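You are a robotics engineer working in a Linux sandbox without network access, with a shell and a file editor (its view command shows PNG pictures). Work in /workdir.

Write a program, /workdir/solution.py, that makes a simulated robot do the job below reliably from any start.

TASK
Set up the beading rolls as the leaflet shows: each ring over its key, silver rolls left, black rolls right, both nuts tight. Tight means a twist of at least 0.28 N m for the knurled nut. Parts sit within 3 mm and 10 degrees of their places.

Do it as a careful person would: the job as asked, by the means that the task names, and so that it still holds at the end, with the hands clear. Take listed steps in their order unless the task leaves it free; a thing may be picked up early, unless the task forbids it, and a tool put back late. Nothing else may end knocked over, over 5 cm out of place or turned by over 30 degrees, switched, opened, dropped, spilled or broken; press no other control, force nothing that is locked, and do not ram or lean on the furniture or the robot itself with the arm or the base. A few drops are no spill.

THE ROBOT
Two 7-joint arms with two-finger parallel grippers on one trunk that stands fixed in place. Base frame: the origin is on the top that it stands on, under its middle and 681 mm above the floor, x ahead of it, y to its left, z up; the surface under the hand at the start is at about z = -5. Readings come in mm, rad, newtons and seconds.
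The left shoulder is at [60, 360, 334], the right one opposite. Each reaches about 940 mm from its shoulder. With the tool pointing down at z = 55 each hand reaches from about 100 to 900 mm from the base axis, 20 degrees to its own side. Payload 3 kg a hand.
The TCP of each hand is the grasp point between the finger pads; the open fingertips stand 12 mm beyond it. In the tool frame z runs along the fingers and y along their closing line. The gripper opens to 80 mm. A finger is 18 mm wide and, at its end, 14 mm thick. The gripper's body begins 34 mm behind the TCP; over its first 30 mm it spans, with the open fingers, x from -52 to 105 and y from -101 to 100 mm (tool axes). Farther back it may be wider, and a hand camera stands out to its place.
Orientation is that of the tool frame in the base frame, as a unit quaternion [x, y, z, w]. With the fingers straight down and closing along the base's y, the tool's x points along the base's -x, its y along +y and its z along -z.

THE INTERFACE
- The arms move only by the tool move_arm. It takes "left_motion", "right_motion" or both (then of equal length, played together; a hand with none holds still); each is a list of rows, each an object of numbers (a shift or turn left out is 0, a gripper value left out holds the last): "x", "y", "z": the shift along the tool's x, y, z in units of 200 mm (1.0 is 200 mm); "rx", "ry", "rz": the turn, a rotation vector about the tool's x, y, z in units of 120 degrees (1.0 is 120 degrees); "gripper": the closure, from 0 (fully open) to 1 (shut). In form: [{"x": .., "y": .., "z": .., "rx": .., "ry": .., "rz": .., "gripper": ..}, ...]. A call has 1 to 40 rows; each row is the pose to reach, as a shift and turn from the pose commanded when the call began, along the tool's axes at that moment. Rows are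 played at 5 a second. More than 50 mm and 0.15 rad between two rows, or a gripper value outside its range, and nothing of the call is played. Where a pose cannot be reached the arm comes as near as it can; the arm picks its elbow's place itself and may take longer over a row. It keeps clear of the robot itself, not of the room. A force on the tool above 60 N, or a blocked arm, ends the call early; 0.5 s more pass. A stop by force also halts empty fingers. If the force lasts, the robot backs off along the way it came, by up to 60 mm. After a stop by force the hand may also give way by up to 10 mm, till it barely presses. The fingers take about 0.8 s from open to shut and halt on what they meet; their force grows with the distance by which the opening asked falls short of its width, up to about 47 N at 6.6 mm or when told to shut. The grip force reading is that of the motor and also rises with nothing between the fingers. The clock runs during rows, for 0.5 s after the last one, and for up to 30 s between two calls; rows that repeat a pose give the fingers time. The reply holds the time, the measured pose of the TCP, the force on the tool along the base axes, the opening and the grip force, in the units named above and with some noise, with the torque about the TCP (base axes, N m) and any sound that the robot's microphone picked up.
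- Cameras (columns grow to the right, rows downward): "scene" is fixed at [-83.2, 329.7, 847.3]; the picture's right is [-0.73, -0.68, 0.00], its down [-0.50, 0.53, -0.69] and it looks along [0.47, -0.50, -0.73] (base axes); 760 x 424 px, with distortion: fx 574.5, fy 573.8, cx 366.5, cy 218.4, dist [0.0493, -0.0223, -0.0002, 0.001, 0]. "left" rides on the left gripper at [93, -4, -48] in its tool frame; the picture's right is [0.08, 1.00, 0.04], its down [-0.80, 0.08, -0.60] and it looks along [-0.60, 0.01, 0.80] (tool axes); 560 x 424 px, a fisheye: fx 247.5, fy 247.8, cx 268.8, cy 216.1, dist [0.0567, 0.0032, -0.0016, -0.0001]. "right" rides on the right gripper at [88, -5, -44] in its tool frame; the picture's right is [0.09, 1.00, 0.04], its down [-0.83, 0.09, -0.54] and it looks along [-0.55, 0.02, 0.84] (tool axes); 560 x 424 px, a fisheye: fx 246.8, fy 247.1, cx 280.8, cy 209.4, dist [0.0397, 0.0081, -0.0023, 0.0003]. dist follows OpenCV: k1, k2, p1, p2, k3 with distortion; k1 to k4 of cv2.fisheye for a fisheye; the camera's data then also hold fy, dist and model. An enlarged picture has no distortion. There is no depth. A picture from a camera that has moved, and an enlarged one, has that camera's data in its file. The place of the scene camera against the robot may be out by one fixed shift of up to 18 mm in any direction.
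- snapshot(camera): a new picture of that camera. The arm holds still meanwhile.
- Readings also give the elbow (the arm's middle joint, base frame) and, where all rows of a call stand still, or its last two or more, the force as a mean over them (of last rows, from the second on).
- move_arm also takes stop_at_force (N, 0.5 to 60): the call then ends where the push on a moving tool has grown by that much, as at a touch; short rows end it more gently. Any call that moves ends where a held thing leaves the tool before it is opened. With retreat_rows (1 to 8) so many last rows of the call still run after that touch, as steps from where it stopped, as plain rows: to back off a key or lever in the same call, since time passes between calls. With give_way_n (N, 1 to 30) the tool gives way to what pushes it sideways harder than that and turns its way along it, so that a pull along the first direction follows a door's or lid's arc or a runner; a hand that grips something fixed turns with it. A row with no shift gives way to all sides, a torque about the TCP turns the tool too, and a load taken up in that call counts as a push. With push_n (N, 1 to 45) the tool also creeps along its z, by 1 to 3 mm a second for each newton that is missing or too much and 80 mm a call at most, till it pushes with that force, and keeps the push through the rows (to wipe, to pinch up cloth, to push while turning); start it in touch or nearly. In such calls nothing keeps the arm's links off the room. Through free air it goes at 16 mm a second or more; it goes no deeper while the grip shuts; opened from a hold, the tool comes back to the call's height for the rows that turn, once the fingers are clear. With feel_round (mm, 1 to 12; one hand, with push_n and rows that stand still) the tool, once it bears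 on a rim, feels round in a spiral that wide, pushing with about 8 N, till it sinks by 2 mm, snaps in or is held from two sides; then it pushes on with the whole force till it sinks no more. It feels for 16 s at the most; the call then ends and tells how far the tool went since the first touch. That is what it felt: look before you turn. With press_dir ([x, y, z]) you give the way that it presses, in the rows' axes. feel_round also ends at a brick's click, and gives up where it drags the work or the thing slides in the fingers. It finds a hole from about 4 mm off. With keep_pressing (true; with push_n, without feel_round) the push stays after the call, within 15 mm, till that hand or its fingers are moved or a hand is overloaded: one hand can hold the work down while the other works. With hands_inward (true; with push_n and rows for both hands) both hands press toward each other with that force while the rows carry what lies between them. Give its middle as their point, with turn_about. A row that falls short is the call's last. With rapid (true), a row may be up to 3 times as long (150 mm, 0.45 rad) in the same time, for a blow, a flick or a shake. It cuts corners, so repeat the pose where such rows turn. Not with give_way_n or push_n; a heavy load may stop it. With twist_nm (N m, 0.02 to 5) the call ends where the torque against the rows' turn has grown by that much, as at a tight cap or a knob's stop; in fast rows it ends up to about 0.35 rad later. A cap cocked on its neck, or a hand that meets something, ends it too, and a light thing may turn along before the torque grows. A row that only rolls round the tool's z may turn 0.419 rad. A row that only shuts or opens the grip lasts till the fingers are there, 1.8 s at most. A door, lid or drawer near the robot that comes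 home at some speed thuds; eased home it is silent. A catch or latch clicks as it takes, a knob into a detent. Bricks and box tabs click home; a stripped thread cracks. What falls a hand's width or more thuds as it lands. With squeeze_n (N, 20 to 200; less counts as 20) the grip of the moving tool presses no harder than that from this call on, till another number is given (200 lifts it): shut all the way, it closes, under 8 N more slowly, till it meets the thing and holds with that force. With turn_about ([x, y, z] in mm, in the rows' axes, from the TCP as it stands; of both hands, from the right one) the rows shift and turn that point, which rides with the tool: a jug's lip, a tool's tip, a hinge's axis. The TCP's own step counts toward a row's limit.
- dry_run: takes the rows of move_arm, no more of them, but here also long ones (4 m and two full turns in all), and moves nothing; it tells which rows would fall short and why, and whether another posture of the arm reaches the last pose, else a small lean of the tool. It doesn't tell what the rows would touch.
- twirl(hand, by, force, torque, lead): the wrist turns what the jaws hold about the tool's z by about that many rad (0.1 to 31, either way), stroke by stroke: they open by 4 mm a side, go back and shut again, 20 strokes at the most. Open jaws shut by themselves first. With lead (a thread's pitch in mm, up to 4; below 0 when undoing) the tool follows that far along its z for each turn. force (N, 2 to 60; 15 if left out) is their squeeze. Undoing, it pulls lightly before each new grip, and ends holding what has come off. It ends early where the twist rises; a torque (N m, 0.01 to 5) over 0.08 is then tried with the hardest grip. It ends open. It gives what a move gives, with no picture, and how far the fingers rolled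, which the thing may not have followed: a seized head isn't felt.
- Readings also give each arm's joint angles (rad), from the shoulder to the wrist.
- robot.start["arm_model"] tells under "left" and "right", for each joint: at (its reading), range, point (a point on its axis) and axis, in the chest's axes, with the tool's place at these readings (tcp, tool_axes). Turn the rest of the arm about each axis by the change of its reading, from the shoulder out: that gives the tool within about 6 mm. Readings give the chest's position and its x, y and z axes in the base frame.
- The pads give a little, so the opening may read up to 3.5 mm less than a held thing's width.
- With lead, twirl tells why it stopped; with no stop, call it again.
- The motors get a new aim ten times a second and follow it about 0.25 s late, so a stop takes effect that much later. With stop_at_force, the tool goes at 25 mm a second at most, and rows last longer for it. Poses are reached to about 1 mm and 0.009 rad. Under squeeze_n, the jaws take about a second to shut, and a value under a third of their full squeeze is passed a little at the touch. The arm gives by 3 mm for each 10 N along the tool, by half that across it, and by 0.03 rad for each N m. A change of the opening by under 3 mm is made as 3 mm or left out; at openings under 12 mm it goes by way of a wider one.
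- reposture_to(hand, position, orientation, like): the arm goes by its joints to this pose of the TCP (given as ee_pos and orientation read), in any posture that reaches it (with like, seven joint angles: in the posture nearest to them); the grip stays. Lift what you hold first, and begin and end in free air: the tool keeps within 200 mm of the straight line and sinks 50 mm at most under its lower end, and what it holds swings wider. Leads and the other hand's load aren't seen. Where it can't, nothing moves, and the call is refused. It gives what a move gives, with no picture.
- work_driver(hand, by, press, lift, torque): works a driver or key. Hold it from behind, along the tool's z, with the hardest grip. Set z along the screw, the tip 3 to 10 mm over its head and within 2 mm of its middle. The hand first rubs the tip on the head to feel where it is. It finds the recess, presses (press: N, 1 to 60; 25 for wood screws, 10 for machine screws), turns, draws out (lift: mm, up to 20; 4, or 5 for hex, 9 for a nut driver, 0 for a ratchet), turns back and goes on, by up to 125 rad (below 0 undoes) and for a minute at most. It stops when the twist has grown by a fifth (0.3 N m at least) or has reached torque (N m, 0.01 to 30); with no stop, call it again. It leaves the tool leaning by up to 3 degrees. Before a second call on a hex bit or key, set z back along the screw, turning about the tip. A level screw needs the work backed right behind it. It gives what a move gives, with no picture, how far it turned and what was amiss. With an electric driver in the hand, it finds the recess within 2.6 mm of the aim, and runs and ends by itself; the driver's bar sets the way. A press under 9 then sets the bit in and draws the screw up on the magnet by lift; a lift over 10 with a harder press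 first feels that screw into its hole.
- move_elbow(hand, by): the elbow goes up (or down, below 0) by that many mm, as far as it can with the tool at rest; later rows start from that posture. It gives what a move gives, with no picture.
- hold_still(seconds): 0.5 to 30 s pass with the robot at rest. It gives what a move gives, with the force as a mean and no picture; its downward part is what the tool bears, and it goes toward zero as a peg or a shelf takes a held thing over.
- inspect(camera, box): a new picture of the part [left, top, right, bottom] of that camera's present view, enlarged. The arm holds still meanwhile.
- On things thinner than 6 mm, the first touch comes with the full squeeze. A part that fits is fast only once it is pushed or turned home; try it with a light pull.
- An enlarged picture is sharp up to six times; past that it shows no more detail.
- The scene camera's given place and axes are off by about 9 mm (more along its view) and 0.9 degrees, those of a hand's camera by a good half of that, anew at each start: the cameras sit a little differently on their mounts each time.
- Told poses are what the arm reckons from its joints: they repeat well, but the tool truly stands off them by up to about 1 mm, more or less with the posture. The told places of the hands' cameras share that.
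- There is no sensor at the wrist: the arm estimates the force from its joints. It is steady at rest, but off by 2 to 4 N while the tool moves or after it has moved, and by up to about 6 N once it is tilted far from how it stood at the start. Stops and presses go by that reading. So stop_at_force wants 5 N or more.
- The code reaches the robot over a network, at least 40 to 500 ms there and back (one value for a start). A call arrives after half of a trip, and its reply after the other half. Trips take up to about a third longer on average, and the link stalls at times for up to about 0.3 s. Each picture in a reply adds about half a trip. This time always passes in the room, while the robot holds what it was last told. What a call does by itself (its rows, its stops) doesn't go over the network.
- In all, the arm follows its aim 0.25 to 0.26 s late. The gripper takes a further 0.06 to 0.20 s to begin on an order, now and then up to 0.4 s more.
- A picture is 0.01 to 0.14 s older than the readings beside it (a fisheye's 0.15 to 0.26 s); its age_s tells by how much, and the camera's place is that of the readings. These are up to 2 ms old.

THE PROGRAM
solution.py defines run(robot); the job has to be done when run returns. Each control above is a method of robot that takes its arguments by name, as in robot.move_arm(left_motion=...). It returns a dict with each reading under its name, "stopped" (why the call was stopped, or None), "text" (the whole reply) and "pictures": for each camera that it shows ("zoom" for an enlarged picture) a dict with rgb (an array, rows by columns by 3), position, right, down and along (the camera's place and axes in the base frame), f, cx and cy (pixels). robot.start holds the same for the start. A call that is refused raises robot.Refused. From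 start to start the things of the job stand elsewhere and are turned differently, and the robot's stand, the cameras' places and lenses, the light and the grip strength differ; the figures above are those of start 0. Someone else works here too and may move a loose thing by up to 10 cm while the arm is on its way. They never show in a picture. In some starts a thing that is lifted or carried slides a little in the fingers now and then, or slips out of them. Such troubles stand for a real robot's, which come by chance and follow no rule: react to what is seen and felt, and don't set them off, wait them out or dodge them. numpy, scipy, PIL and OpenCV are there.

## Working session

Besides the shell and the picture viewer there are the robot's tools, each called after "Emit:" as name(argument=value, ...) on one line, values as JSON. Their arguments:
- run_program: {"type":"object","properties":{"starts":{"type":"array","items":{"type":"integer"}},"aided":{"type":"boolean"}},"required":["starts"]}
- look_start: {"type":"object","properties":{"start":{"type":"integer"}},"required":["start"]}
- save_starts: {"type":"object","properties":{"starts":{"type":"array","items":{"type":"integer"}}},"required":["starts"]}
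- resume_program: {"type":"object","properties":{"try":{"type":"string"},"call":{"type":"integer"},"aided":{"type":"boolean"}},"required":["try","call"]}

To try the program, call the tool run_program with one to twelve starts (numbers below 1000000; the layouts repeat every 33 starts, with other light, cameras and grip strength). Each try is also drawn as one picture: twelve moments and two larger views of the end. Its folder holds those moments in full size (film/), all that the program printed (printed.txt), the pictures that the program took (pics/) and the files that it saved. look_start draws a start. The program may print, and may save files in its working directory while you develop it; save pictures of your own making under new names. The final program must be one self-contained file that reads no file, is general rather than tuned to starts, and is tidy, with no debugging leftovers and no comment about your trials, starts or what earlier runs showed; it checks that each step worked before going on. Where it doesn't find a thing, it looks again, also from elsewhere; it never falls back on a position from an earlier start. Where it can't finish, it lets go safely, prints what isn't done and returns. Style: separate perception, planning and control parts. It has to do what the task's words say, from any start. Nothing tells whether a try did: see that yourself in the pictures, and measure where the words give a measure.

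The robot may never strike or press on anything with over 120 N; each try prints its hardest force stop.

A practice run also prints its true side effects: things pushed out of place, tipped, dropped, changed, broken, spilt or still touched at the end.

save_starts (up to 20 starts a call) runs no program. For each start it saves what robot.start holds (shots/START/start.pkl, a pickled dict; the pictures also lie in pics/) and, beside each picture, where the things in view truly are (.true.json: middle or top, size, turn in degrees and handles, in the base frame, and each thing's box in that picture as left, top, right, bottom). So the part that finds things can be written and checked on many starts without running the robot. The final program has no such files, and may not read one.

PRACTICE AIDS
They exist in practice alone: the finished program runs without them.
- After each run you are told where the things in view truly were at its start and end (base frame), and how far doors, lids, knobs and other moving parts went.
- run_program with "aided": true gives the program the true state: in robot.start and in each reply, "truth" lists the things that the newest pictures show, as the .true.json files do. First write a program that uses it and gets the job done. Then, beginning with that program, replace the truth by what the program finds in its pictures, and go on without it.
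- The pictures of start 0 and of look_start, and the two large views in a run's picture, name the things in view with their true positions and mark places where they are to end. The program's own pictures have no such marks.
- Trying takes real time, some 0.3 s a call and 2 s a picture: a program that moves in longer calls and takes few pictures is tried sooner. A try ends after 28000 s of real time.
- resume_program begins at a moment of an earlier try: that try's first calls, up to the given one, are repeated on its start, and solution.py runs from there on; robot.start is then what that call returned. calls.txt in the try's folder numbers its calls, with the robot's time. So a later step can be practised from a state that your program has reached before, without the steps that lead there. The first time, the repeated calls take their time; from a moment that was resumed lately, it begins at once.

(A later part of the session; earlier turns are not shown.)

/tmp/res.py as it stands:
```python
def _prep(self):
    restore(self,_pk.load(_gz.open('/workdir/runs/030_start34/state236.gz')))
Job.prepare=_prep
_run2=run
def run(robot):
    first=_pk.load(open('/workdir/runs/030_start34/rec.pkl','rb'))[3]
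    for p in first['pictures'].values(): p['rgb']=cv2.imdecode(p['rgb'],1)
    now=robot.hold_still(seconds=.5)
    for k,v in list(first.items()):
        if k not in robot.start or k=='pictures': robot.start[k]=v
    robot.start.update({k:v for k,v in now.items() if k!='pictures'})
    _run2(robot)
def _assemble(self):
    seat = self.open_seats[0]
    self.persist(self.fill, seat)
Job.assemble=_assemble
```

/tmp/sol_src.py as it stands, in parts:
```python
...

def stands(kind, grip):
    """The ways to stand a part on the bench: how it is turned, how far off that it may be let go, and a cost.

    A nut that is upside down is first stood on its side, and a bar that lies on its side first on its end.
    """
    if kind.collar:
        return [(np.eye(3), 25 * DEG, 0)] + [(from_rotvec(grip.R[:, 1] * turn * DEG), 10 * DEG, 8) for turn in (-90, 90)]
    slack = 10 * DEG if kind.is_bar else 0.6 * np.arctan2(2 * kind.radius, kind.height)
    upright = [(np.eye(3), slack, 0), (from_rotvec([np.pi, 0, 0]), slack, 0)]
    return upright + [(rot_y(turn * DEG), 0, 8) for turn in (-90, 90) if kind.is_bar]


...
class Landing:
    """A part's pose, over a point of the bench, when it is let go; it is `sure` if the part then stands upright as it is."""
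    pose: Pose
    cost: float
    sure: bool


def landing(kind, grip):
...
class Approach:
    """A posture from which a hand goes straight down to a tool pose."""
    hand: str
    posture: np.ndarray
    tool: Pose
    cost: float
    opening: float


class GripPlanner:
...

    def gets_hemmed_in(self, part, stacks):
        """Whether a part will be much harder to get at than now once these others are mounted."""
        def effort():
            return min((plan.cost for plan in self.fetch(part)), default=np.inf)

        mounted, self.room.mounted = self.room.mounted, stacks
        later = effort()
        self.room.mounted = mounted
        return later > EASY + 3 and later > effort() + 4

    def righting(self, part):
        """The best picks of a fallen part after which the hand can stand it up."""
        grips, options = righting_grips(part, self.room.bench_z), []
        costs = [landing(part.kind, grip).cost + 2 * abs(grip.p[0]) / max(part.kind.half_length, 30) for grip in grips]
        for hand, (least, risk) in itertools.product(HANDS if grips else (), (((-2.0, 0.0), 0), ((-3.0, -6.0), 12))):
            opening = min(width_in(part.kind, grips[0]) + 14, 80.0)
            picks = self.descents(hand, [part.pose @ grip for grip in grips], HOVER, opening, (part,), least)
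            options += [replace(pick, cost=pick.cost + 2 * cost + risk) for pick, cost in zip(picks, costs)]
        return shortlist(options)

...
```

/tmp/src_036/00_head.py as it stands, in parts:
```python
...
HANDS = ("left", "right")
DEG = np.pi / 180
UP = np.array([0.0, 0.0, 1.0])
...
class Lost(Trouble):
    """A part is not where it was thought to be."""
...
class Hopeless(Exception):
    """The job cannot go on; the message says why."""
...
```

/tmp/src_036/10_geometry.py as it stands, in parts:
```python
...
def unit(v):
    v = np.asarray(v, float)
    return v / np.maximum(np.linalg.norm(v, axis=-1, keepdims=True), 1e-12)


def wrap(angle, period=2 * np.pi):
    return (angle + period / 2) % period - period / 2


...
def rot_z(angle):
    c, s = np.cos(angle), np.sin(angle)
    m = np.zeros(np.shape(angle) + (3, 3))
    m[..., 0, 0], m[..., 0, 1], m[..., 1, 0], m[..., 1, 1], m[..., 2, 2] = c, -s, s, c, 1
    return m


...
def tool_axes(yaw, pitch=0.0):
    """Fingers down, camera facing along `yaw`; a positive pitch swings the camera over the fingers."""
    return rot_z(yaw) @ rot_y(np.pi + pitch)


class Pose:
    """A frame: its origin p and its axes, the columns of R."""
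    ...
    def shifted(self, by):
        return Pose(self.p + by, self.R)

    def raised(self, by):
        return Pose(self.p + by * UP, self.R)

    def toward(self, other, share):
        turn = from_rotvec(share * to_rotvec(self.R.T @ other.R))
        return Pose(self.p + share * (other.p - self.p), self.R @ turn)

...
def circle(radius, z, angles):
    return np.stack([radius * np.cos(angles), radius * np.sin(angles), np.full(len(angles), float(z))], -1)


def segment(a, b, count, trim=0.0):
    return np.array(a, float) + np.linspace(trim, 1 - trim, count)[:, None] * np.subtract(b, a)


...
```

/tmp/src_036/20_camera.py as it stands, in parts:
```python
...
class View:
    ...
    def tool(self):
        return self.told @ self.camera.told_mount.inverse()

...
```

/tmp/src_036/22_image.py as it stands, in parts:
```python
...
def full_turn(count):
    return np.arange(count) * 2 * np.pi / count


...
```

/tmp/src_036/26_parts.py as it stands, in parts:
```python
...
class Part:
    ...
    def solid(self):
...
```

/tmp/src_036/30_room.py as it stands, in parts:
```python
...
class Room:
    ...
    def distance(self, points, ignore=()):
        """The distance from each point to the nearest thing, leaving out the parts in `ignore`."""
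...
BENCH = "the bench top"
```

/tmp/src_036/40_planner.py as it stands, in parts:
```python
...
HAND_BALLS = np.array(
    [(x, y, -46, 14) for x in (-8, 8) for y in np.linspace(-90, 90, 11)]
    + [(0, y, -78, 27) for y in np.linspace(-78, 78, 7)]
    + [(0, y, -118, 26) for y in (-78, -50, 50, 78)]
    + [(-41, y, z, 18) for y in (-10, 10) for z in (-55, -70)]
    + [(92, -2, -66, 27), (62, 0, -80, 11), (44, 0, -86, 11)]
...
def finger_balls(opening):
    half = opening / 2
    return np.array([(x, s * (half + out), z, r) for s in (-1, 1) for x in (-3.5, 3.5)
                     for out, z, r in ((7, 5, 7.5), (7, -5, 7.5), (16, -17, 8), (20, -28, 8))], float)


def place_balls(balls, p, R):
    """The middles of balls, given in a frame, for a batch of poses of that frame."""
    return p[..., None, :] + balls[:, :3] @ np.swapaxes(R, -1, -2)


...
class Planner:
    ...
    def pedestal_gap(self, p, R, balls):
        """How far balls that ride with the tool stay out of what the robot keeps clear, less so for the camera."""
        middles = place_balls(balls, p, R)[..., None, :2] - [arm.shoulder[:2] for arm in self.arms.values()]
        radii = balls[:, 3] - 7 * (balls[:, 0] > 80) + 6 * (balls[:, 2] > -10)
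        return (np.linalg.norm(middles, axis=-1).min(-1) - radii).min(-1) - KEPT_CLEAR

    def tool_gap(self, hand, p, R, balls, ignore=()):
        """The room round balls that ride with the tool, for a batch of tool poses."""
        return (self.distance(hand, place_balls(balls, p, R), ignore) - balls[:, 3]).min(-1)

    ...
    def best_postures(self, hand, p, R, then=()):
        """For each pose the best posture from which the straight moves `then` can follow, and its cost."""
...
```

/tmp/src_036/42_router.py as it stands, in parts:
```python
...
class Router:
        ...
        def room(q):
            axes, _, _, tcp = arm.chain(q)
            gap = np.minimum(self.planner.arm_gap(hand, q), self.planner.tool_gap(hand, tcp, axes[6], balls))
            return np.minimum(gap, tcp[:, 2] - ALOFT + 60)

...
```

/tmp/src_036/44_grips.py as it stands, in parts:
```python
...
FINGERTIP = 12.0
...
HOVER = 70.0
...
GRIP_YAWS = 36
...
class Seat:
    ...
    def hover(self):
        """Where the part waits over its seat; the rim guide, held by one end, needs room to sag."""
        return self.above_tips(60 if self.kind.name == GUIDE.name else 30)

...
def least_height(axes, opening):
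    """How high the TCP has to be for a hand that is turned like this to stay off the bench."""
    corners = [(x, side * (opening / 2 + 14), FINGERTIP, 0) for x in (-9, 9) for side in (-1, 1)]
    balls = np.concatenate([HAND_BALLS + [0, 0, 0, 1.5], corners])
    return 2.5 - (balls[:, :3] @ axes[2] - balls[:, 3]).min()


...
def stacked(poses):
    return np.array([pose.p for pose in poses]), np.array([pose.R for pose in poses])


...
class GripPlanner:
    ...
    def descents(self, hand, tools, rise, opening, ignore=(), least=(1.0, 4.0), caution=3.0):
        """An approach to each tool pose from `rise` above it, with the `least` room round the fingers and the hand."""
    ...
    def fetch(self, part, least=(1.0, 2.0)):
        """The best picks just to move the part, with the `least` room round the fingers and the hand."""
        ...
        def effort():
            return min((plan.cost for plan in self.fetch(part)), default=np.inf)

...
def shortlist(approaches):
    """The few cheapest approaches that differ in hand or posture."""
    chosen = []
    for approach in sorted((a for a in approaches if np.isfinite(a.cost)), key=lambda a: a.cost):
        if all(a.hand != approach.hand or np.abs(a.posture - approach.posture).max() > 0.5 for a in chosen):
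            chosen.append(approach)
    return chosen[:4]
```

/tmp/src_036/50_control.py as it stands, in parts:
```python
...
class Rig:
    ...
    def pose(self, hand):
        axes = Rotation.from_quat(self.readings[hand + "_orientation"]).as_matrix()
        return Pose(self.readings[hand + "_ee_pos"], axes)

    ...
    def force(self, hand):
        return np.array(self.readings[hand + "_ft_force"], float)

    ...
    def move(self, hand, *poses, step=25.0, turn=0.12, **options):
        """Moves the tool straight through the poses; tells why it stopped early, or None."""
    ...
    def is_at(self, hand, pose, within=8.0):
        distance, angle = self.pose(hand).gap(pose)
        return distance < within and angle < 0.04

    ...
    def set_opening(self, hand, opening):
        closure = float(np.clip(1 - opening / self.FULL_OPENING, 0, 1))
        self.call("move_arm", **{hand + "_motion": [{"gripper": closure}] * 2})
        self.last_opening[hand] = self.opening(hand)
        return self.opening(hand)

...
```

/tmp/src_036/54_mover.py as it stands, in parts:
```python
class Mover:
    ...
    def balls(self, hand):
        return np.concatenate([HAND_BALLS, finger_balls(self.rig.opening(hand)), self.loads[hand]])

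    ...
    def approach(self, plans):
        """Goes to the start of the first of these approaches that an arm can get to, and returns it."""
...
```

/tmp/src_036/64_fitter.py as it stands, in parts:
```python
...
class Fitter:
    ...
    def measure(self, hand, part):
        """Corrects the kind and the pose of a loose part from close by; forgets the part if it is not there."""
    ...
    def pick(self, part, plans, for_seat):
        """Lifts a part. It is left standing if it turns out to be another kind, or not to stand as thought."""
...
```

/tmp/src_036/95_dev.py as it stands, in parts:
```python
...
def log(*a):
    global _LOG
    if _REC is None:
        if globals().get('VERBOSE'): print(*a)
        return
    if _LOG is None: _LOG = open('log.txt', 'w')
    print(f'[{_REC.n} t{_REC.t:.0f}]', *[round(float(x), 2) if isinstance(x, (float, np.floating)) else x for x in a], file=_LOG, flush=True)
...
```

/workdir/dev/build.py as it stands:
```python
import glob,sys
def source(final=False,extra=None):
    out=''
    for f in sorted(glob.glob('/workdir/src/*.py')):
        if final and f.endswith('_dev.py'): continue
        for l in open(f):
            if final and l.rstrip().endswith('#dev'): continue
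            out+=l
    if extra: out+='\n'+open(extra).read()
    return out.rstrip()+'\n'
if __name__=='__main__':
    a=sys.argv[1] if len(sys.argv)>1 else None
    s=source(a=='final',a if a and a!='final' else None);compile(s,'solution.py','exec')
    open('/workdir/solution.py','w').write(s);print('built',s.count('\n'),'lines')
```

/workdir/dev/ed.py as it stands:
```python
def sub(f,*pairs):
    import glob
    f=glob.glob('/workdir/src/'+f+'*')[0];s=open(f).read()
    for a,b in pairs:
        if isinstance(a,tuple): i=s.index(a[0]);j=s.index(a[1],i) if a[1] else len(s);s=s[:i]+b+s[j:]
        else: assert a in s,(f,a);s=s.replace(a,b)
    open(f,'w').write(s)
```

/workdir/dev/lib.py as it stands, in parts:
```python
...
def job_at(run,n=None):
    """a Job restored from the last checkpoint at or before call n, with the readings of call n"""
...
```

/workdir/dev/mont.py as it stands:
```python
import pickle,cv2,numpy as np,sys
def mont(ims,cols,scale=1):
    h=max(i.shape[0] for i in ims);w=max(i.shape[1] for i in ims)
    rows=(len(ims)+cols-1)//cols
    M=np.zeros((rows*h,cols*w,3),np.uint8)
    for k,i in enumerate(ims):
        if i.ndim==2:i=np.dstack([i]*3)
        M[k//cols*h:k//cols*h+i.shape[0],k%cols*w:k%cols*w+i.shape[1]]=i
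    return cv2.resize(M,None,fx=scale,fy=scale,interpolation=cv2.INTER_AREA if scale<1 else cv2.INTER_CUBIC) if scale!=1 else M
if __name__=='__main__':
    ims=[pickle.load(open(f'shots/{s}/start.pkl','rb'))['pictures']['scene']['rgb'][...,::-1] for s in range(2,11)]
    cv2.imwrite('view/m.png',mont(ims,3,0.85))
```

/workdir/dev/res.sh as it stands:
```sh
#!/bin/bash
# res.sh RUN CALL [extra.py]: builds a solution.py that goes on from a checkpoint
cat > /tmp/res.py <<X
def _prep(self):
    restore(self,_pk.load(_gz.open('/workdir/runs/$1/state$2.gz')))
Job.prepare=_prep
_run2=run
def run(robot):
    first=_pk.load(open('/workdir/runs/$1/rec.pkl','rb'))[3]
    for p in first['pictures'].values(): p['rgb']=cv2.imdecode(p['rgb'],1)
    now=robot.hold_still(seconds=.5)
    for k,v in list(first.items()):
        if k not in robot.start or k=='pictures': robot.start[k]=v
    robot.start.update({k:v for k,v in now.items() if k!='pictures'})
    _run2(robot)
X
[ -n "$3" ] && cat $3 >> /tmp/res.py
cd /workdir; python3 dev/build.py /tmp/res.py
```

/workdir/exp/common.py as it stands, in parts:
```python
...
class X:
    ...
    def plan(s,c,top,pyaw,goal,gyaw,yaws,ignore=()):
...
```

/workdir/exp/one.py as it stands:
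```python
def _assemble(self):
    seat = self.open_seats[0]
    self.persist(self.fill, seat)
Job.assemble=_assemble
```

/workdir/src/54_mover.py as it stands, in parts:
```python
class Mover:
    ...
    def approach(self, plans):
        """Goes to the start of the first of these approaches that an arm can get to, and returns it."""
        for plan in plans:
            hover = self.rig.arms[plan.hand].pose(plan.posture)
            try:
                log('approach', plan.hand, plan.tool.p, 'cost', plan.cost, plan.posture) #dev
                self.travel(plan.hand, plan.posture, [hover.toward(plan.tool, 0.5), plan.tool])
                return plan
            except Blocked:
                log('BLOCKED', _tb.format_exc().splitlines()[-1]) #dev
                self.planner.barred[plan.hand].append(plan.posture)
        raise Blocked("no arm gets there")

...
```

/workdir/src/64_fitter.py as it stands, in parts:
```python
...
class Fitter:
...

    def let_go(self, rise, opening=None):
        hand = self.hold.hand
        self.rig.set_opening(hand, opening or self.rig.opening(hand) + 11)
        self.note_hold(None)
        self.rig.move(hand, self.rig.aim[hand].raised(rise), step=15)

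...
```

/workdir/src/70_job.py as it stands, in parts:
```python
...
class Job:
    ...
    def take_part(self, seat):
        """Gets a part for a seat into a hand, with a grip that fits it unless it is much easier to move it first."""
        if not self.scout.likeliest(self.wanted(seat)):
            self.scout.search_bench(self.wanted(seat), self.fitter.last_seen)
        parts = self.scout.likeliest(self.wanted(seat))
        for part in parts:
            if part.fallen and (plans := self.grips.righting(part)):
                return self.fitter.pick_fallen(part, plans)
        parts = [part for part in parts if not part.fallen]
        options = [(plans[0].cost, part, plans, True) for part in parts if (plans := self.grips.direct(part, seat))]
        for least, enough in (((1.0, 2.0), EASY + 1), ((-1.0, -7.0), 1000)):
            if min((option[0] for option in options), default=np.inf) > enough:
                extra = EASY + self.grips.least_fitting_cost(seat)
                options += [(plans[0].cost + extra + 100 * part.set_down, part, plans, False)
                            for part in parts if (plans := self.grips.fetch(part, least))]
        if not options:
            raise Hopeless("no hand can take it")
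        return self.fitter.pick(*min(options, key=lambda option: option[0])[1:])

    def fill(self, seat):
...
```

```bash
cd /workdir && cat src/60_scout.py; sed -n 40,129p src/30_room.py
```

```text
# ======================================================================================
# The job: looking round
# ======================================================================================

def eyes_on(target, bearing, lean):
    """Places for a camera, the best first, at about this bearing from a target and this lean, in degrees."""
    return [target + distance * rot_z((bearing + off) * DEG) @ rot_y(share * lean * DEG) @ UP
            for distance in (270, 330, 400) for share in (1, 0.6) for off in (0, -25, 25)]


class Scout:
    """Takes the pictures from which the base, the parts and the room are known."""

    EYE_HEIGHT = 550.0
    ROW_STEP = 240.0

    def __init__(self, mover, room):
        self.mover, self.rig, self.room = mover, mover.rig, room
        self.palette = self.fixture = None
        self.examined = []

    def look_down(self, x, y, hands=HANDS, height=EYE_HEIGHT):
        """A wide view of the bench from over a place, or from as near to it as the walls allow."""
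        eye = np.array([x, y, height])
        for normal, offset in self.room.walls:
            eye -= normal * max(eye @ normal + 70 - offset, 0)
        inward = unit(np.array([350, 0, height]) - eye + 1e-3)
        return self.mover.look_from([eye + step * inward for step in (0, 35, 70, 120)], eye * [1, 1, 0], 0.7 * height, hands)

    def look_over(self, stations, hands):
        return list(filter(None, (self.look_down(x, y, hands) for x, y in stations)))

    def look_at_base(self, plate, hand, swing):
        """Views of the base from all round, with the hand turned many ways."""
        target, views = plate.pose.p + 55 * UP, []
        behind = 140 if hand == "right" else -140
        for bearing, lean, yaw in ((180, 32, 0), (110, 25, -70), (250, 25, 70), (0, 18, behind), (180, 8, 0)):
            eyes = eyes_on(target, bearing + swing, lean)
            views.append(self.mover.look_from(eyes, target, 125, [hand], (yaw + about(30, 15)) * DEG))
        return list(filter(None, views))

    def map_room(self, views):
        for view in views:
            self.room.carve(view, self.palette)
        self.room.find_walls()
        self.room.update()
        return views

    def sweep(self):
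        """Views of the whole bench. They go from near to far, so that the walls are known before a hand is near them."""
        views = self.look_over([(230, 400), (190, 130)], ["left"]) + self.look_over([(230, -400), (190, -130)], ["right"])
        self.palette = Palette(views)
        self.map_room(views)
        views += self.map_room(self.look_over([(440, -120), (440, -370)], ["right"]))
        end = -370.0
        while self.room.distance_to_walls(np.array([300, end, 0])) > 220 and end > -800:
            end -= self.ROW_STEP
            views += self.map_room(self.look_over([(190, end), (440, end)], ["right"]))
        views += self.map_room(self.look_over([(760, y) for y in np.arange(end, 0, self.ROW_STEP)], ["right"]))
        views += self.map_room(self.look_over([(440, 120), (440, 370)], ["left"]))
        return views + self.map_room(self.look_over([(760, 350), (760, 110)], ["left"]))

    def survey(self):
        """Finds and measures the base, calibrates the cameras on it and maps the room. Returns the views."""
        for hand, side in zip(HANDS, (LEFT, RIGHT)):
            high = self.rig.pose(hand).raised(max(ALOFT + 30 - self.rig.pose(hand).p[2], 30))
            self.rig.move(hand, high.shifted([-20, 0, 0]), Pose((420, side * 330, high.p[2]), high.R), step=40)
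            self.mover.planner.note_resting(hand)
        views = self.sweep()
        plate = find_plate(views, self.palette)
        if plate is None:
            views += self.map_room(self.look_over([(320, y) for y in (-480, -240, 0, 240)], HANDS))
            plate = find_plate(views, self.palette)
        if plate is None:
            raise Hopeless("the base is not to be seen on the bench")
        for swing in (0, 20, -20):
            views += self.look_at_base(plate, "left", swing) + self.look_at_base(plate, "right", swing)
            self.fixture = calibrate(plate, [view for view in views if seen_in(view, plate.pose.p)], self.palette)
            if self.fixture:
                break
        else:
            raise Hopeless("the base cannot be measured")
        self.room.add_fixture(self.fixture)
        self.room.forget_views()
        return views

    def take_stock(self, views, wanted, x_range=(-60, 820), y_range=(-1050, 640), least=0.0):
        """Adds to the room's loose parts what the views show, with at `least` this quality, of those that are missing."""
        room, families = self.room, {kind.family for kind in wanted if self.misses(kind, wanted)}
        kinds = [kind.sized(self.fixture) for kind in KINDS if kind.family in families]
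        for part in PartFinder(views, self.palette, self.fixture).find(kinds, x_range, y_range):
            known = (any(other.solid.distance_in_plan(part.pose.p) < 4 for other in room.loose)
                     or any(np.hypot(*(other.pose.p - part.pose.p)[:2]) < 7 for other in room.mistaken))
            log('stock', part.kind.name, part.pose.p, part.pose.yaw / DEG, part.quality, part.info, self.misses(part.kind, wanted) and not known and part.quality > least) #dev
            if self.misses(part.kind, wanted) and not known and part.quality > least:
                room.add(part)
        self.map_room(views)

    def misses(self, kind, wanted):
        """Whether too few parts of a kind's family are known, or all of them are for certain of another kind."""
        family = [part for part in self.room.loose if part.kind.family == kind.family]
        return (len(family) < sum(k.family == kind.family for k in wanted)
                or kind in wanted and all(part.measured and part.kind != kind for part in family))

    def likeliest(self, wanted):
        """The loose parts that seem to be of the first wanted kind; else one of its family that may have been mistaken."""
        kind = wanted[0]
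        if all(part.kind != kind for part in self.room.loose) and not self.misses(kind, wanted):
            part = next(p for p in self.room.loose[::-1] if p.kind.family == kind.family and not p.measured)
            part.kind, part.pose = kind, part.pose.raised(0 if part.fallen else kind.height - part.kind.height)
        return [part for part in self.room.loose if part.kind == kind]

    def new_things(self, view, kind):
        """The places where a view shows a patch of about a part's colour and size, and nothing was known to be."""
        x, y, _ = view.pose.p
        grid = bench_grid((x - 330, x + 330), (y - 330, y + 330), self.room.bench_z + kind.height / 2, 3)
        new = self.palette.mean_share([view], kind.colour, grid) > 0.5
        new[new] = self.room.in_plain_sight(view.pose.p, grid[new])
        labels, count = ndimage.label(ndimage.binary_opening(ndimage.binary_fill_holes(new), np.ones((3, 3))))
        patches = [grid[labels == label] for label in range(1, count + 1)]
        least = 2 * max(kind.radius, kind.half_length) * min(kind.height, 2 * kind.radius) / 3 ** 2
        return [patch.mean(0) for patch in sorted(patches, key=len, reverse=True) if 0.4 < len(patch) / least < 4]

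    def examine(self, spot, wanted):
        """Looks at a thing from several sides, and notes it if it is a missing part, however it lies."""
        self.examined.append(spot)
        kinds = [kind for kind in dict.fromkeys(wanted) if kind.family == wanted[0].family]
        radius = max(kinds[0].radius, kinds[0].half_length) + 50
        views = [self.mover.look_from(eyes_on(spot, bearing, 42), spot, radius) for bearing in (180, 270, 0, 90)]
        views = list(filter(None, views))
        if len(views) < 2:
            return
        shapes = Silhouettes(views, self.palette, kinds[0].colour, spot, self.room)
        part = max(map(shapes.fit, kinds), key=lambda fit: fit.quality)
        log('NOTE examined', part.kind.name, spot, len(views), part.fallen, part.quality) #dev
        if part.quality > 0.8 * CLEAR_FIT:
            if not part.fallen and part.kind.keyway:
                part.pose, _ = turn_to_keyway(part.kind, part.pose, [Edges(view) for view in views])
            self.room.add(part)

    def look_for(self, wanted, stations, least=0.6):
        """Looks from one station after the other till no part of the first wanted kind is missing."""
        for x, y, height in stations:
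            view = self.misses(wanted[0], wanted) and self.look_down(x, y, height=height)
            if not view:
                continue
            self.take_stock([view], wanted, (x - 330, x + 330), (y - 330, y + 330), least)
            for spot in self.new_things(view, wanted[0]):
                if self.misses(wanted[0], wanted) and all(np.linalg.norm(spot - other) > 30 for other in self.examined):
                    self.examine(spot, wanted)

    def search_round(self, wanted, near):
        self.examined = []
        places = near + circle(150, 0, full_turn(4) + 0.8)
        self.look_for(wanted, [(near[0], near[1], 400)] + [(x, y, 450) for x, y, _ in places])

    def search_bench(self, wanted, near):
        """Looks all over the bench; then again from lower down, giving what was ruled out a second chance."""
        for height, spacing, least in ((self.EYE_HEIGHT, 220, 0.55), (420, 170, 0.0)):
            stations = bench_grid((130, 700), (-900, 560), height, spacing).reshape(-1, 3)
            stations = stations[self.room.distance_to_walls(stations) > -60]
            self.look_for(wanted, sorted(stations, key=lambda station: np.linalg.norm(station - near)), least)
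            if self.likeliest(wanted):
                return
            self.room.mistaken, self.examined = [], []
        raise Hopeless("it is not to be seen on the bench")
        self.fixed = fixture.solids()
        self.excuse(fixture.plate, 12, np.inf)
        self.excuse(fixture.plate, 32, 40)

    def add(self, part):
        """Notes a loose part; nothing else can stand where it stands."""
        self.loose.append(part)
        self.mistaken = [other for other in self.mistaken if other.solid.distance_in_plan(part.pose.p) > part.kind.radius]

    def carve(self, view, palette):
        """Frees the cells through which a view shows the mat or a part that stands on it."""
        mat = cv2.medianBlur((palette.share(view, "mat") > 0.5).astype(np.uint8), 5)
        for part in self.loose:
            paint_hull(mat, view, part.pose.apply(part.kind.hull(4)), 1)
        mat[open_pixels(view) < 0.5] = 0
        mat[[0, -1]] = mat[:, [0, -1]] = 0
        inside = cv2.distanceTransform(mat, cv2.DIST_L2, 3) / view.lens.focal[0]

        def shows_mat(points):
            local = view.pose.local(points)
            return view.sample(inside, view.lens.pixels(local)) * local[..., 2] > 0.6 * self.CELL

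        self.unseen[self.unseen] = ~shows_mat(self.cells[self.unseen])
        self.mistaken = [part for part in self.mistaken if not shows_mat(part.pose.p[None])[0]]
        ground = self.cells[:, :, 0]
        steepness = unit(view.pose.p - ground)[..., 2] * seen_in(view, ground, 8)
        self.sights[tuple(view.told.p)] = steepness.astype(np.float32), shows_mat(ground)

    def forget_views(self):
        self.unseen[:], self.sights = True, {}

    def mat_votes(self):
        """Where on the bench one of the steepest views shows the mat, and where one of them does not."""
        if not self.sights:
            return np.zeros(self.cells.shape[:2], bool), np.ones(self.cells.shape[:2], bool)
        steepness, shown = (np.array(stack) for stack in zip(*self.sights.values()))
        among_steepest = steepness >= np.maximum(np.sort(steepness, 0)[-3:][0], 0.85 * steepness.max(0))
        return (among_steepest & shown).any(0), (among_steepest & ~shown).any(0)

    def find_walls(self):
        """Fences the far and the right side off along the mat as far as it has been seen, leaning in for safety."""
        bare, covered = self.mat_votes()
        mat = ndimage.binary_opening(bare & ~covered, iterations=3)
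        labels, _ = ndimage.label(ndimage.binary_dilation(mat, iterations=4))
        points = self.cells[:, :, 0][mat & (labels == np.bincount(labels[mat]).argmax())]
        normals = circle(1, 0, (about(15, 5) - [[0], [90]]).ravel() * DEG)
        self.walls = [(normal + 0.04 * UP, np.sort(points @ normal)[-8] + 2 * self.CELL) for normal in normals]

    def update(self):
        """Works out the distance to the taken cells: those that rise from where the mat is covered."""
        covered = ndimage.binary_dilation(self.mat_votes()[1], iterations=2)
        for part in self.loose:
            self.excuse(part.solid, 8, 16)
        taken = self.unseen & covered[..., None] & (self.cells[..., 2] >= self.excused_below[..., None])
        for level in range(4, taken.shape[2]):
            taken[:, :, level] &= ndimage.binary_dilation(taken[:, :, level - 2:level].any(2))
        self.heights = np.where(taken, self.cells[..., 2], -1).max(2)
        levels = np.arange(self.cells.shape[2] + 16) * self.CELL
        self.field = ndimage.distance_transform_edt(levels > self.heights[..., None]).astype(np.float32) * self.CELL

    def distance_to_walls(self, points):
        normals, distances = map(np.array, zip(*self.walls))
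        return (distances - points @ normals.T).min(-1)

    def in_plain_sight(self, eye, points):
        """Which of these points near the bench nothing known would hide from an eye, nor lie close behind."""
        slope = (eye - points) / (eye - points)[:, 2:]
        rays = points + slope * (self.bench_z + np.r_[4:60:8, 60:320:14][:, None] - points[:, 2])[..., None]
        gaps = [self.distance(rays, (BENCH, *self.mistaken))] + [solid.distance(rays) for solid in self.robot]
        return np.min(gaps, (0, 1)) > 5

    def distance(self, points, ignore=()):
        """The distance from each point to the nearest thing, leaving out the parts in `ignore`."""
        index = np.moveaxis((points - self.LOW) / self.CELL, -1, 0)
        beyond = np.maximum(np.maximum(self.LOW - points, points - self.HIGH), 0).max(-1)
        gap = np.maximum(ndimage.map_coordinates(self.field, index, order=1, mode="nearest"), beyond)
        gap = np.minimum(gap, self.distance_to_walls(points))
        if BENCH not in ignore:
            gap = np.minimum(gap, points[..., 2] - self.bench_z)
        parts = self.mounted + self.loose + self.mistaken
        solids = self.mounts + self.fixed + [part.solid for part in parts if part not in ignore]
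        for solid in solids:
            near = (points[..., 2] < solid.top + 100) & (np.abs(points[..., :2] - solid.centre[:2]).max(-1) < solid.reach + 100)
            if near.any():
                gap[near] = np.minimum(gap[near], solid.distance(points[near]))
        return gap


BENCH = "the bench top"
```

```bash
cd /workdir && grep -n -A32 "^class Part:" src/26_parts.py; grep -n -B2 "^class Part:" src/26_parts.py; sed -n 40,74p src/10_geometry.py; cat dev/p2.py | head -30
```

```text
117:class Part:
118-    kind: Kind
119-    pose: Pose
120-    quality: float = 0.0
121-    measured: bool = False
122-    set_down: bool = False
123-    fallen: bool = False
124-
125-    @property
126-    def solid(self):
127-        kind, pose = self.kind, self.pose
128-        if self.fallen:
129-            corners = pose.apply(kind.hull(0))
130-            centre, sides, angle = cv2.minAreaRect(corners[:, :2].astype(np.float32))
131-            return Solid(np.array(centre), corners[:, 2].max(), 0, np.array(sides) / 2, angle * DEG)
132-        if kind.is_bar:
133-            return Solid(pose.p[:2], pose.p[2], 0, (kind.half_length, kind.radius), pose.yaw)
134-        return Solid(pose.p[:2], pose.p[2], kind.radius)
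135-
136-
137-def offsets(**ranges):
138-    """All combinations of the given values of x, y, z, rx, ry and rz, as rows of six."""
139-    values = [np.atleast_1d(ranges.get(name, 0.0)) for name in ("x", "y", "z", "rx", "ry", "rz")]
140-    return np.stack(np.meshgrid(*values, indexing="ij"), -1).reshape(-1, 6)
141-
142-
143-def about(reach, step):
144-    return np.arange(-np.ceil(reach / step), np.ceil(reach / step) + 1) * step
145-
146-
147-def nudged(pose, change, axes):
148-    return Pose(pose.p + axes @ change[:3], from_rotvec(axes @ change[3:]) @ pose.R)
149-
115-
116-@dataclass(eq=False)
117:class Part:

class Pose:
    """A frame: its origin p and its axes, the columns of R."""

    def __init__(self, p=(0, 0, 0), R=None):
        self.p = np.array(p, float)
        self.R = np.eye(3) if R is None else np.array(R, float)

    def __matmul__(self, other):
        return Pose(self.p + self.R @ other.p, self.R @ other.R)

    def inverse(self):
        return Pose(-self.R.T @ self.p, self.R.T)

    def apply(self, points):
        return np.asarray(points, float) @ self.R.T + self.p

    def local(self, points):
        return (np.asarray(points, float) - self.p) @ self.R

    def shifted(self, by):
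        return Pose(self.p + by, self.R)

    def raised(self, by):
        return Pose(self.p + by * UP, self.R)

    def toward(self, other, share):
        turn = from_rotvec(share * to_rotvec(self.R.T @ other.R))
        return Pose(self.p + share * (other.p - self.p), self.R @ turn)

    def gap(self, other):
        """The distance and the angle to another pose."""
        return np.linalg.norm(other.p - self.p), np.linalg.norm(to_rotvec(self.R.T @ other.R))

    @property
exec(open('/workdir/dev/lib.py').read())
def fake(s):
    R=_R();R.start=pickle.load(open(f'/workdir/shots/{s}/start.pkl','rb'));job=Job(R);r=job.room;T=truth(s);K={k.name:k for k in KINDS}
    H=np.full(r.cells.shape[:2],-1.);G=r.cells[:,:,0];r.walls=[(np.array([1.,0,0]),900.)]
    for t in T:
        c=np.array(t['centre']);z=np.array(t['size']);y=t['yaw']*DEG
        if t['name'] in K:
            k=K[t['name']];k=k.sized(Fixture(Pose(),z[1]/2/k.radius,z[2]/k.height));r.bench_z=c[2]-z[2]/2
            if all(np.linalg.norm(p.pose.p[:2]-c[:2])>20 for p in r.loose): r.loose.append(Part(k,Pose(c+UP*z[2]/2,rot_z(y))))
        else:
            m=Solid(c[:2],0,0,z[:2]/2,y).distance_in_plan(G)<4;h=np.full(H.shape,c[2]+z[2]/2+20)
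            if t['name']=='leaflet': u=(G-c)@rot_z(y)[:,1]+z[1]/2;h=np.clip(u*1.6+15,0,320)
            H[m]=np.maximum(H[m],h[m])
    r.heights=H;r.field=ndimage.distance_transform_edt(np.arange(56)*8.>H[...,None]).astype(np.float32)*8
    for h in HANDS: job.mover.planner.resting[h]=job.mover.planner.body_balls(h,PARKED)
    return job
if __name__=='__main__':
  only=sys.argv[1]
  for s in (map(int,sys.argv[2:]) if sys.argv[2:] else range(33)):
    job=fake(s);r=job.room;N=[k.name for L in LEAFLET_RINGS for k in L]+[BRIDGE.name,NUT.name,GUIDE.name];o=''
    for p in sorted(r.loose,key=lambda p:N.index(p.kind.name)):
        if only=='all' or p.kind.is_bar:
            f=job.grips.fetch(p);c=f[0].cost if f else 99
            if c>6: o+=f' | {p.kind.name} {p.pose.p[:2].round().astype(int)} {p.pose.yaw/DEG:.0f} {c:.1f}'
        r.loose.remove(p)
    if o: print(s,o,flush=True)
```

```bash
cd /workdir && cat > /tmp/t3.py <<'X'
exec(open('/workdir/dev/lib.py').read())
import time
job=job_at('030_start34',236);G=job.grips;r=job.room;pl=G.planner
part=[p for p in r.loose if p.kind.name=='short spacer'][0];print(part.pose.p,[ (p.kind.name,p.pose.p.round()) for p in r.loose if np.linalg.norm(p.pose.p-part.pose.p)<200], job.scout.fixture.pose.p)
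def poses(part,heading,opening):
    tools=[];balls=finger_balls(opening)
    for yaw,pitch,side in itertools.product(full_turn(36),np.array([-27,-14,0,20,35,50])*DEG,(-1,1) if opening else (0,)):
        axes=tool_axes(yaw,pitch);tip=axes@(0,side*(opening/2+7),6)
        at=np.r_[part.solid.centre[:2]-tip[:2],r.bench_z+least_height(axes,opening)]
        places=at-np.arange(12,100,2)[:,None]*heading
        gaps=(part.solid.distance(place_balls(balls,places,axes))-balls[:,3]).min(-1)
        tools.append(Pose(places[np.argmax(gaps>3)],axes))
    return tools
for op in (0,80):
  for th in range(0,360,30):
    h=rot_z(th*DEG)[:,0];T=poses(part,h,op);p,R=stacked(T);B=np.concatenate([HAND_BALLS,finger_balls(op)])
    g=np.min([pl.pedestal_gap(p+s*h,R,B) for s in (0,15,30,45)],0);i=g.argmax()
    if g[i]>-6: print(op,th,g[i].round(1),(g>0).sum(),'yaw',round(wrap(T[i].yaw-np.pi)/DEG),'tilt',round(180-T[i].tilt/DEG),T[i].p)
X
python3 /tmp/t3.py
```

```text
[ 172.97 -321.53   14.49] [('short spacer', array([ 173., -322.,   14.])), ('twin grooved roll', array([ 276., -490.,   31.]))] [ 327.88 -230.83   20.23]
0 120 -3.7 0 yaw 50 tilt 50 [ 198.93 -357.84   14.16]
0 270 -5.7 0 yaw -20 tilt 50 [ 177.29 -277.1    14.16]
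80 90 -2.4 0 yaw -30 tilt 50 [ 200.45 -313.12   14.16]
80 120 3.2 18 yaw 60 tilt 50 [ 236.97 -377.42   14.16]
80 150 -4.3 0 yaw 70 tilt 50 [ 246.42 -349.28   14.16]
80 240 -5.6 0 yaw 60 tilt 50 [ 231.97 -313.33   14.16]
80 270 2.9 3 yaw -30 tilt 50 [ 200.45 -241.12   14.16]
80 300 1.6 12 yaw -10 tilt 50 [ 163.66 -237.93   14.16]
```

```bash
cd /workdir && cat > /tmp/t3.py <<'X'
exec(open('/workdir/dev/lib.py').read())
job=job_at('030_start34',236);G=job.grips;r=job.room;pl=G.planner
part=[p for p in r.loose if p.kind.name=='short spacer'][0]
def poses(part,opening,dip):
    tools=[]
    for yaw,pitch,side in itertools.product(full_turn(36),np.array([-30,-20,20,35,50,54])*DEG,(-1,1)):
        axes=tool_axes(yaw,pitch);edge=axes@(-9*np.sign(pitch),side*(opening/2+7),FINGERTIP)
        t=Pose(part.pose.p-edge-dip*UP,axes)
        if t.p[2]>r.bench_z+least_height(axes,opening): tools.append(t)
    return tools
for pitch in (-30,20,50): print(pitch,[ (tool_axes(0.,pitch*DEG)@(x,0,12))[2] for x in (-9,9)], least_height(tool_axes(0.,pitch*DEG),80))
B=np.concatenate([HAND_BALLS,finger_balls(80)]);s=pl.arms['right'].shoulder
for d in (118,110,102,95):
  part.pose.p[:2]=s[:2]+d*unit(part.pose.p[:2]-s[:2])
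  T=poses(part,80,6);p,R=stacked(T);g=pl.pedestal_gap(p,R,B);i=g.argmax()
  print(d,len(T),g[i].round(1),(g>0).sum(),(g>4).sum(),'yaw',round(wrap(T[i].yaw-np.pi)/DEG),'tilt',round(180-T[i].tilt/DEG),T[i].p)
  for h in HANDS:
    A=shortlist(G.descents(h,T,HOVER,80,(part,),(1,2)))
    print('  ',h,[(round(a.cost,1),round(wrap(a.tool.yaw-np.pi)/DEG),round(180-a.tool.tilt/DEG),pl.pedestal_gap(a.tool.p,a.tool.R,B).round(1)) for a in A])
X
python3 /tmp/t3.py | sed 's/np.float64//g'
```

```text
-30 [(-5.892304845413266), (-14.892304845413264)] 19.84232335022704
20 [(-14.35449273936192), (-8.198130159499883)] 16.85449273936192
50 [(-14.607851304309275), (-0.8190513281676726)] 18.054503635118422
118 432 2.5 25 0 yaw 70 tilt 54 [ 217.38 -333.88   22.82]
   left []
   right []
110 432 -5.5 0 0 yaw 70 tilt 54 [ 209.8  -336.46   22.82]
   left []
   right []
102 432 -13.5 0 0 yaw 70 tilt 54 [ 202.23 -339.04   22.82]
   left []
   right []
95 432 -20.5 0 0 yaw 70 tilt 54 [ 195.6  -341.3    22.82]
   left []
   right []
```

```bash
cd /workdir && cat > /tmp/t3.py <<'X'
exec(open('/workdir/dev/lib.py').read())
job=job_at('030_start34',236);G=job.grips;r=job.room;pl=G.planner
part=[p for p in r.loose if p.kind.name=='short spacer'][0];s=pl.arms['right'].shoulder;out=unit((part.pose.p-s)*[1,1,0])
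P=np.array([-36,-28,-20,20,30,40,48,55])*DEG;Y=np.arange(-180,180,20)*DEG
print('yaw  ',' '.join(f'{y/DEG:5.0f}' for y in Y))
for op,side in ((0,0),(80,1),(80,-1)):
  print(op,side);B=np.concatenate([HAND_BALLS,finger_balls(op)])
  for pitch in P:
    T=[]
    for yaw in Y:
        axes=tool_axes(yaw,pitch);edge=axes@(-9*np.sign(pitch),side*(op/2+7),FINGERTIP);T.append(Pose(part.pose.p+10*out-edge,axes))
    p,R=stacked(T);g=pl.pedestal_gap(p,R,B);o=[]
    c={h:pl.best_postures(h,p+70*UP,R,[(p+35*UP,R),(p,R)])[1] for h in HANDS};tg={h:pl.tool_gap(h,p,R,B,(BENCH,part)) for h in HANDS}
    print(f'{pitch/DEG:4.0f} ',' '.join((f"{g[i]:3.0f}"+''.join((h[0].upper() if tg[h][i]>0 else h[0]) if np.isfinite(c[h][i]) else '.' for h in HANDS)) if g[i]>-8 else '     ' for i in range(len(Y))))
X
python3 /tmp/t3.py | sed 's/np.float64//g'
```

```text
yaw    -180  -160  -140  -120  -100   -80   -60   -40   -20     0    20    40    60    80   100   120   140   160
0 0
 -36    6l.   9l.   6l.   3l.                                                                                 3l.
 -28   -5l.  -2l.  -5l.  -6l.                                                                                -6l.
 -20                                                                                                             
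  20                                                                                                             
  30                                                                                                             
  40                                                                                                             
  48                                                   -0..  -1.r  -1..   0lr   3LR                              
  55                                                    9.r  11.r  13..  11..   9lr                              
80 1
 -36    9l.   9l.   1l.                                                                                -5l.  10..
 -28    8l.   3l.                                                                                             4l.
 -20    6l.                                                                                                  -4LR
  20                                                                           -5LR                              
  30                                                                     -1L.   4..                              
  40                                                               -7..  10l.  11l.  -3l.                        
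  48                                                         -8.r   9.r  12..  12lr   2lr                        
  55                                                          8.R  13.r  14..  14..   7lr                        
80 -1
 -36    2l.   9..   9l.  10l.  -6l.                                                                              
 -28          4l.   8l.   2l.                                                                                    
 -20         -7LR   6lr  -5LR                                                                                    
  20                                                   -4LR                                                      
  30                                                    6L.  -7l.                                                
  40                                             -1l.  11..   8..                                                
  48                                              5.r  12.r  12..   6..                                          
  55                                             10.r  14.r  13..  13..   6lr                                    
```

```bash
cd /workdir && cat > /tmp/e.py <<'X'
exec(open('/workdir/dev/ed.py').read())
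sub('44',('''def stands(kind, grip):''','''def hooks(part, heading):
    """Poses of the open hand that dip the lower edge of one fingertip into a ring's bore, at its front rim."""
    tools, pitches = [], np.r_[-36:-15:5, 18:56:4] * DEG
    for yaw, pitch, side in itertools.product(full_turn(GRIP_YAWS), pitches, (-1, 1)):
        axes = tool_axes(yaw, pitch)
        tools.append(Pose(part.pose.p + 5 * heading - 3 * UP - axes @ (-9 * np.sign(pitch), 47 * side, FINGERTIP), axes))
    return tools


def stands(kind, grip):'''),
('''    def gets_hemmed_in(''','''    def fetch_cost(self, part):
        return min((plan.cost for plan in self.fetch(part)), default=np.inf)

    def gets_hemmed_in('''),
('''        def effort():
            return min((plan.cost for plan in self.fetch(part)), default=np.inf)

''',''),
('later = effort()','later = self.fetch_cost(part)'),('later > effort() + 4','later > self.fetch_cost(part) + 4'),
('''    def righting(self, part):''','''    def drags(self, part):
        """The best approaches to hook a ring that no grip gets at, each with a pull to where one does."""
        options, place = [], part.pose
        for pull in circle(45, 0, full_turn(12)):
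            track = segment(place.p + 0.2 * pull, place.p + pull, 5) - part.kind.height / 2 * UP
            if (self.room.distance_on_bench(track, part) < part.kind.radius + 2).any():
                continue
            tools = hooks(part, unit(pull))
            part.pose = place.shifted(pull)
            onward = self.fetch_cost(part)
            part.pose = place
            for hand in HANDS if np.isfinite(onward) else ():
                starts = self.descents(hand, tools, HOVER, 80.0, (part,), (1.0, 1.0))
                starts = [start for start in starts if np.isfinite(start.cost)]
                for start in starts:
                    ends = self.descents(hand, [start.tool.shifted(share * pull) for share in (0.5, 1)], 30, 80.0, (part,), (1.0, 1.0))
                    options.append(replace(start, cost=start.cost + max(end.cost for end in ends) + onward, pull=pull))
            log('drag', pull, onward, len(options)) #dev
        return shortlist(options)

    def righting(self, part):'''),
('''    cost: float
    opening: float
''','''    cost: float
    opening: float
    pull: np.ndarray = None
'''),
('''goes straight down to a tool pose."""''','''goes straight down to a tool pose, and maybe a level pull from there."""'''))
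sub('30',('''    def distance(self, points, ignore=()):''','''    def distance_on_bench(self, points, part):
        """The room round points low over the bench, were a part not there; the flat mounts don't count."""
        return self.distance(points, (BENCH, MOUNTS, part))

    def distance(self, points, ignore=()):'''),
('solids = self.mounts + self.fixed +','solids = self.mounts * (MOUNTS not in ignore) + self.fixed +'),
('BENCH = "the bench top"','BENCH, MOUNTS = "the bench top", "the arms\' mounting plates"'))
X
python3 /tmp/e.py
cat > /tmp/t3.py <<'X'
VERBOSE=1
exec(open('/workdir/dev/lib.py').read())
import time
job=job_at('030_start34',236);G=job.grips;r=job.room;pl=G.planner;B=np.concatenate([HAND_BALLS,finger_balls(80)])
part=[p for p in r.loose if p.kind.name=='short spacer'][0];print(r.bench_z)
t=time.time()
for a in G.drags(part): print(a.hand,round(a.cost,1),round(wrap(a.tool.yaw-np.pi)/DEG),round(180-a.tool.tilt/DEG),pl.pedestal_gap(a.tool.p,a.tool.R,B).round(1),a.pull,a.posture)
print(time.time()-t)
X
python3 /tmp/t3.py
```

```text
-3.890180999364265
drag [45.  0.  0.] 3.8690172723637195 6
drag [38.97 22.5   0.  ] 3.3180491543509114 14
drag [22.5  38.97  0.  ] 3.044115635586282 20
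drag [ 0. 45.  0.] 5.022505024455878 24
drag [-22.5   38.97   0.  ] inf 24
drag [-38.97  22.5    0.  ] inf 24
drag [-45.   0.   0.] inf 24
drag [-38.97 -22.5    0.  ] inf 24
drag [-22.5  -38.97   0.  ] inf 24
drag [ -0. -45.   0.] inf 24
drag [ 22.5  -38.97   0.  ] 5.925672829085643 30
drag [ 38.97 -22.5    0.  ] 4.480287227693494 37
right 15.4 0 54 0.7 [ 38.97 -22.5    0.  ] [-1.7   0.42  1.44  2.92 -0.48  1.25  0.37]
right 17.3 0 54 -0.9 [ 22.5  -38.97   0.  ] [-0.98 -0.    0.93  2.95 -0.04  1.13 -0.01]
left 17.5 -20 34 0.8 [ 22.5  -38.97   0.  ] [1.2  0.85 0.07 1.4  0.42 1.31 0.71]
left 23.4 -20 30 -0.3 [ 22.5  -38.97   0.  ] [ 0.81  0.91  0.6   1.47 -0.05  1.18  0.96]
68.2078845500946
```

```bash
cd /workdir && cat > /tmp/e.py <<'X'
exec(open('/workdir/dev/ed.py').read())
sub('44',('    pull: np.ndarray = None\n','    pull: tuple = (0.0, 0.0, 0.0)\n'),
(('''    def drags(self, part):''','''    def righting('''),'''    def drags(self, part):
        """The best approaches to hook a ring that no grip gets at, each with a pull to where one does."""
        options, place = [], part.pose
        for pull in circle(45, 0, full_turn(12)):
            track = segment(place.p + 0.2 * pull, place.p + pull, 5) - part.kind.height / 2 * UP
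            if (self.room.distance(track, (BENCH, MOUNTS, part)) < part.kind.radius + 2).any():
                continue
            part.pose = place.shifted(pull)
            onward, part.pose = self.fetch_cost(part), place
            for hand in HANDS if np.isfinite(onward) else ():
                starts, ends = (self.descents(hand, [tool.shifted(share * pull) for tool in hooks(part, unit(pull))],
                                              HOVER, 80.0, (part,), (1.0, 1.0)) for share in (0, 1))
                options += [replace(start, cost=start.cost + end.cost + onward, pull=pull) for start, end in zip(starts, ends)]
        return shortlist(options)

'''))
sub('30',(('    def distance_on_bench','    def distance(self, points, ign'),''))
sub('54',('[hover.toward(plan.tool, 0.5), plan.tool])','[hover.toward(plan.tool, 0.5), plan.tool, plan.tool.shifted(plan.pull)])'))
sub('64',('''    def let_go(self''','''    def drag(self, part, plans):
        """Pulls a ring, by a fingertip in its bore, out of a place where no grip gets at it."""
        rig, thought, self.last_seen = self.rig, part.pose, part.pose.p
        plan = self.mover.approach(plans)
        rig.set_opening(plan.hand, plan.opening)
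        self.measure(plan.hand, part)
        self.room.loose.remove(part)
        hook = plan.tool.shifted(part.pose.p - thought.p)
        if not rig.move(plan.hand, hook.raised(40), hook.raised(8), step=5, stop_at_force=12):
            rig.move(plan.hand, hook, step=1, stop_at_force=6)
        log('NOTE hooked', rig.pose(plan.hand).p - hook.p, rig.force(plan.hand)) #dev
        if rig.is_at(plan.hand, hook, 4.5):
            rig.move(plan.hand, hook.shifted(plan.pull), step=3, stop_at_force=15)
        log('NOTE dragged', rig.pose(plan.hand).p - hook.p, rig.force(plan.hand)) #dev
        rig.move(plan.hand, rig.aim[plan.hand].raised(HOVER), step=10)
        raise Lost("no grip gets at it")

    def let_go(self'''))
sub('26',('''    fallen: bool = False
''','''    fallen: bool = False
    tries: int = 0
'''))
sub('70',('''        if not options:
            raise Hopeless("no hand can take it")
        return self.fitter.pick(*min(options, key=lambda option: option[0])[1:])
''','''        for part in parts:
            if (not options or part.tries > 3) and not part.kind.is_bar and (plans := self.grips.drags(part)):
                return self.fitter.drag(part, plans)
        if not options:
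            raise Hopeless("no hand can take it")
        _, part, plans, for_seat = min(options, key=lambda option: option[0])
        part.tries += 1
        return self.fitter.pick(part, plans, for_seat)
'''))
X
python3 /tmp/e.py && dev/res.sh 030_start34 236 exp/one.py
```

```text
built 3076 lines
```

Emit:
resume_program(try="030_start34", call=236)

```text
start 34: the program ran to its end; ended at 579 s after 85 calls; force stops 0; side effects: none; picture: runs/037_start34/film.png
truly, at the start (base frame, mm): long spacer middle [174.0, 33.0, 11.0], turned -126.0 degrees; triple ridged roll middle [389.0, -437.0, 11.0], turned 152.0 degrees; short spacer middle [323.0, 94.0, 6.0], turned 168.0 degrees; twin ridged roll middle [323.0, -23.0, 14.0], turned 74.0 degrees; brass bush middle [497.0, -595.0, 6.0], turned 126.0 degrees; long spacer middle [171.0, -461.0, 11.0], turned -155.0 degrees; triple grooved roll middle [487.0, 28.0, 11.0], turned 39.0 degrees; short spacer middle [172.0, -322.0, 6.0], turned -23.0 degrees; twin grooved roll middle [275.0, -490.0, 14.0], turned -43.0 degrees; brass bush middle [249.0, -43.0, 6.0], turned -24.0 degrees; steady bridge middle [417.0, -663.0, 6.0], turned -1.0 degrees; rim guide middle [425.0, 195.0, 14.0], turned -172.0 degrees; knurled nut middle [120.0, -113.0, 7.0], turned 76.0 degrees; knurled nut middle [366.0, -510.0, 7.0], turned 97.0 degrees; leaflet middle [566.0, -244.0, 143.0], turned -76.0 degrees; cup lid middle [402.0, 355.0, 10.0], turned 44.0 degrees
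truly, at the end (base frame, mm): long spacer middle [333.0, -194.0, 36.0], turned -84.0 degrees; triple ridged roll middle [333.0, -194.0, 66.0], turned -81.0 degrees; short spacer middle [333.0, -194.0, 90.0], turned -84.0 degrees; twin ridged roll middle [323.0, -23.0, 14.0], turned 74.0 degrees; brass bush middle [497.0, -595.0, 6.0], turned 126.0 degrees; long spacer middle [341.0, -267.0, 36.0], turned -82.0 degrees; triple grooved roll middle [341.0, -267.0, 66.0], turned -82.0 degrees; short spacer middle [341.0, -266.0, 90.0], turned -84.0 degrees; twin grooved roll middle [275.0, -490.0, 14.0], turned -43.0 degrees; brass bush middle [249.0, -43.0, 6.0], turned -24.0 degrees; steady bridge middle [417.0, -663.0, 6.0], turned -1.0 degrees; rim guide middle [425.0, 195.0, 14.0], turned -172.0 degrees; knurled nut middle [120.0, -113.0, 7.0], turned 76.0 degrees; knurled nut middle [366.0, -510.0, 7.0], turned 97.0 degrees; leaflet middle [566.0, -244.0, 143.0], turned -76.0 degrees
The roll set is assembled.
```

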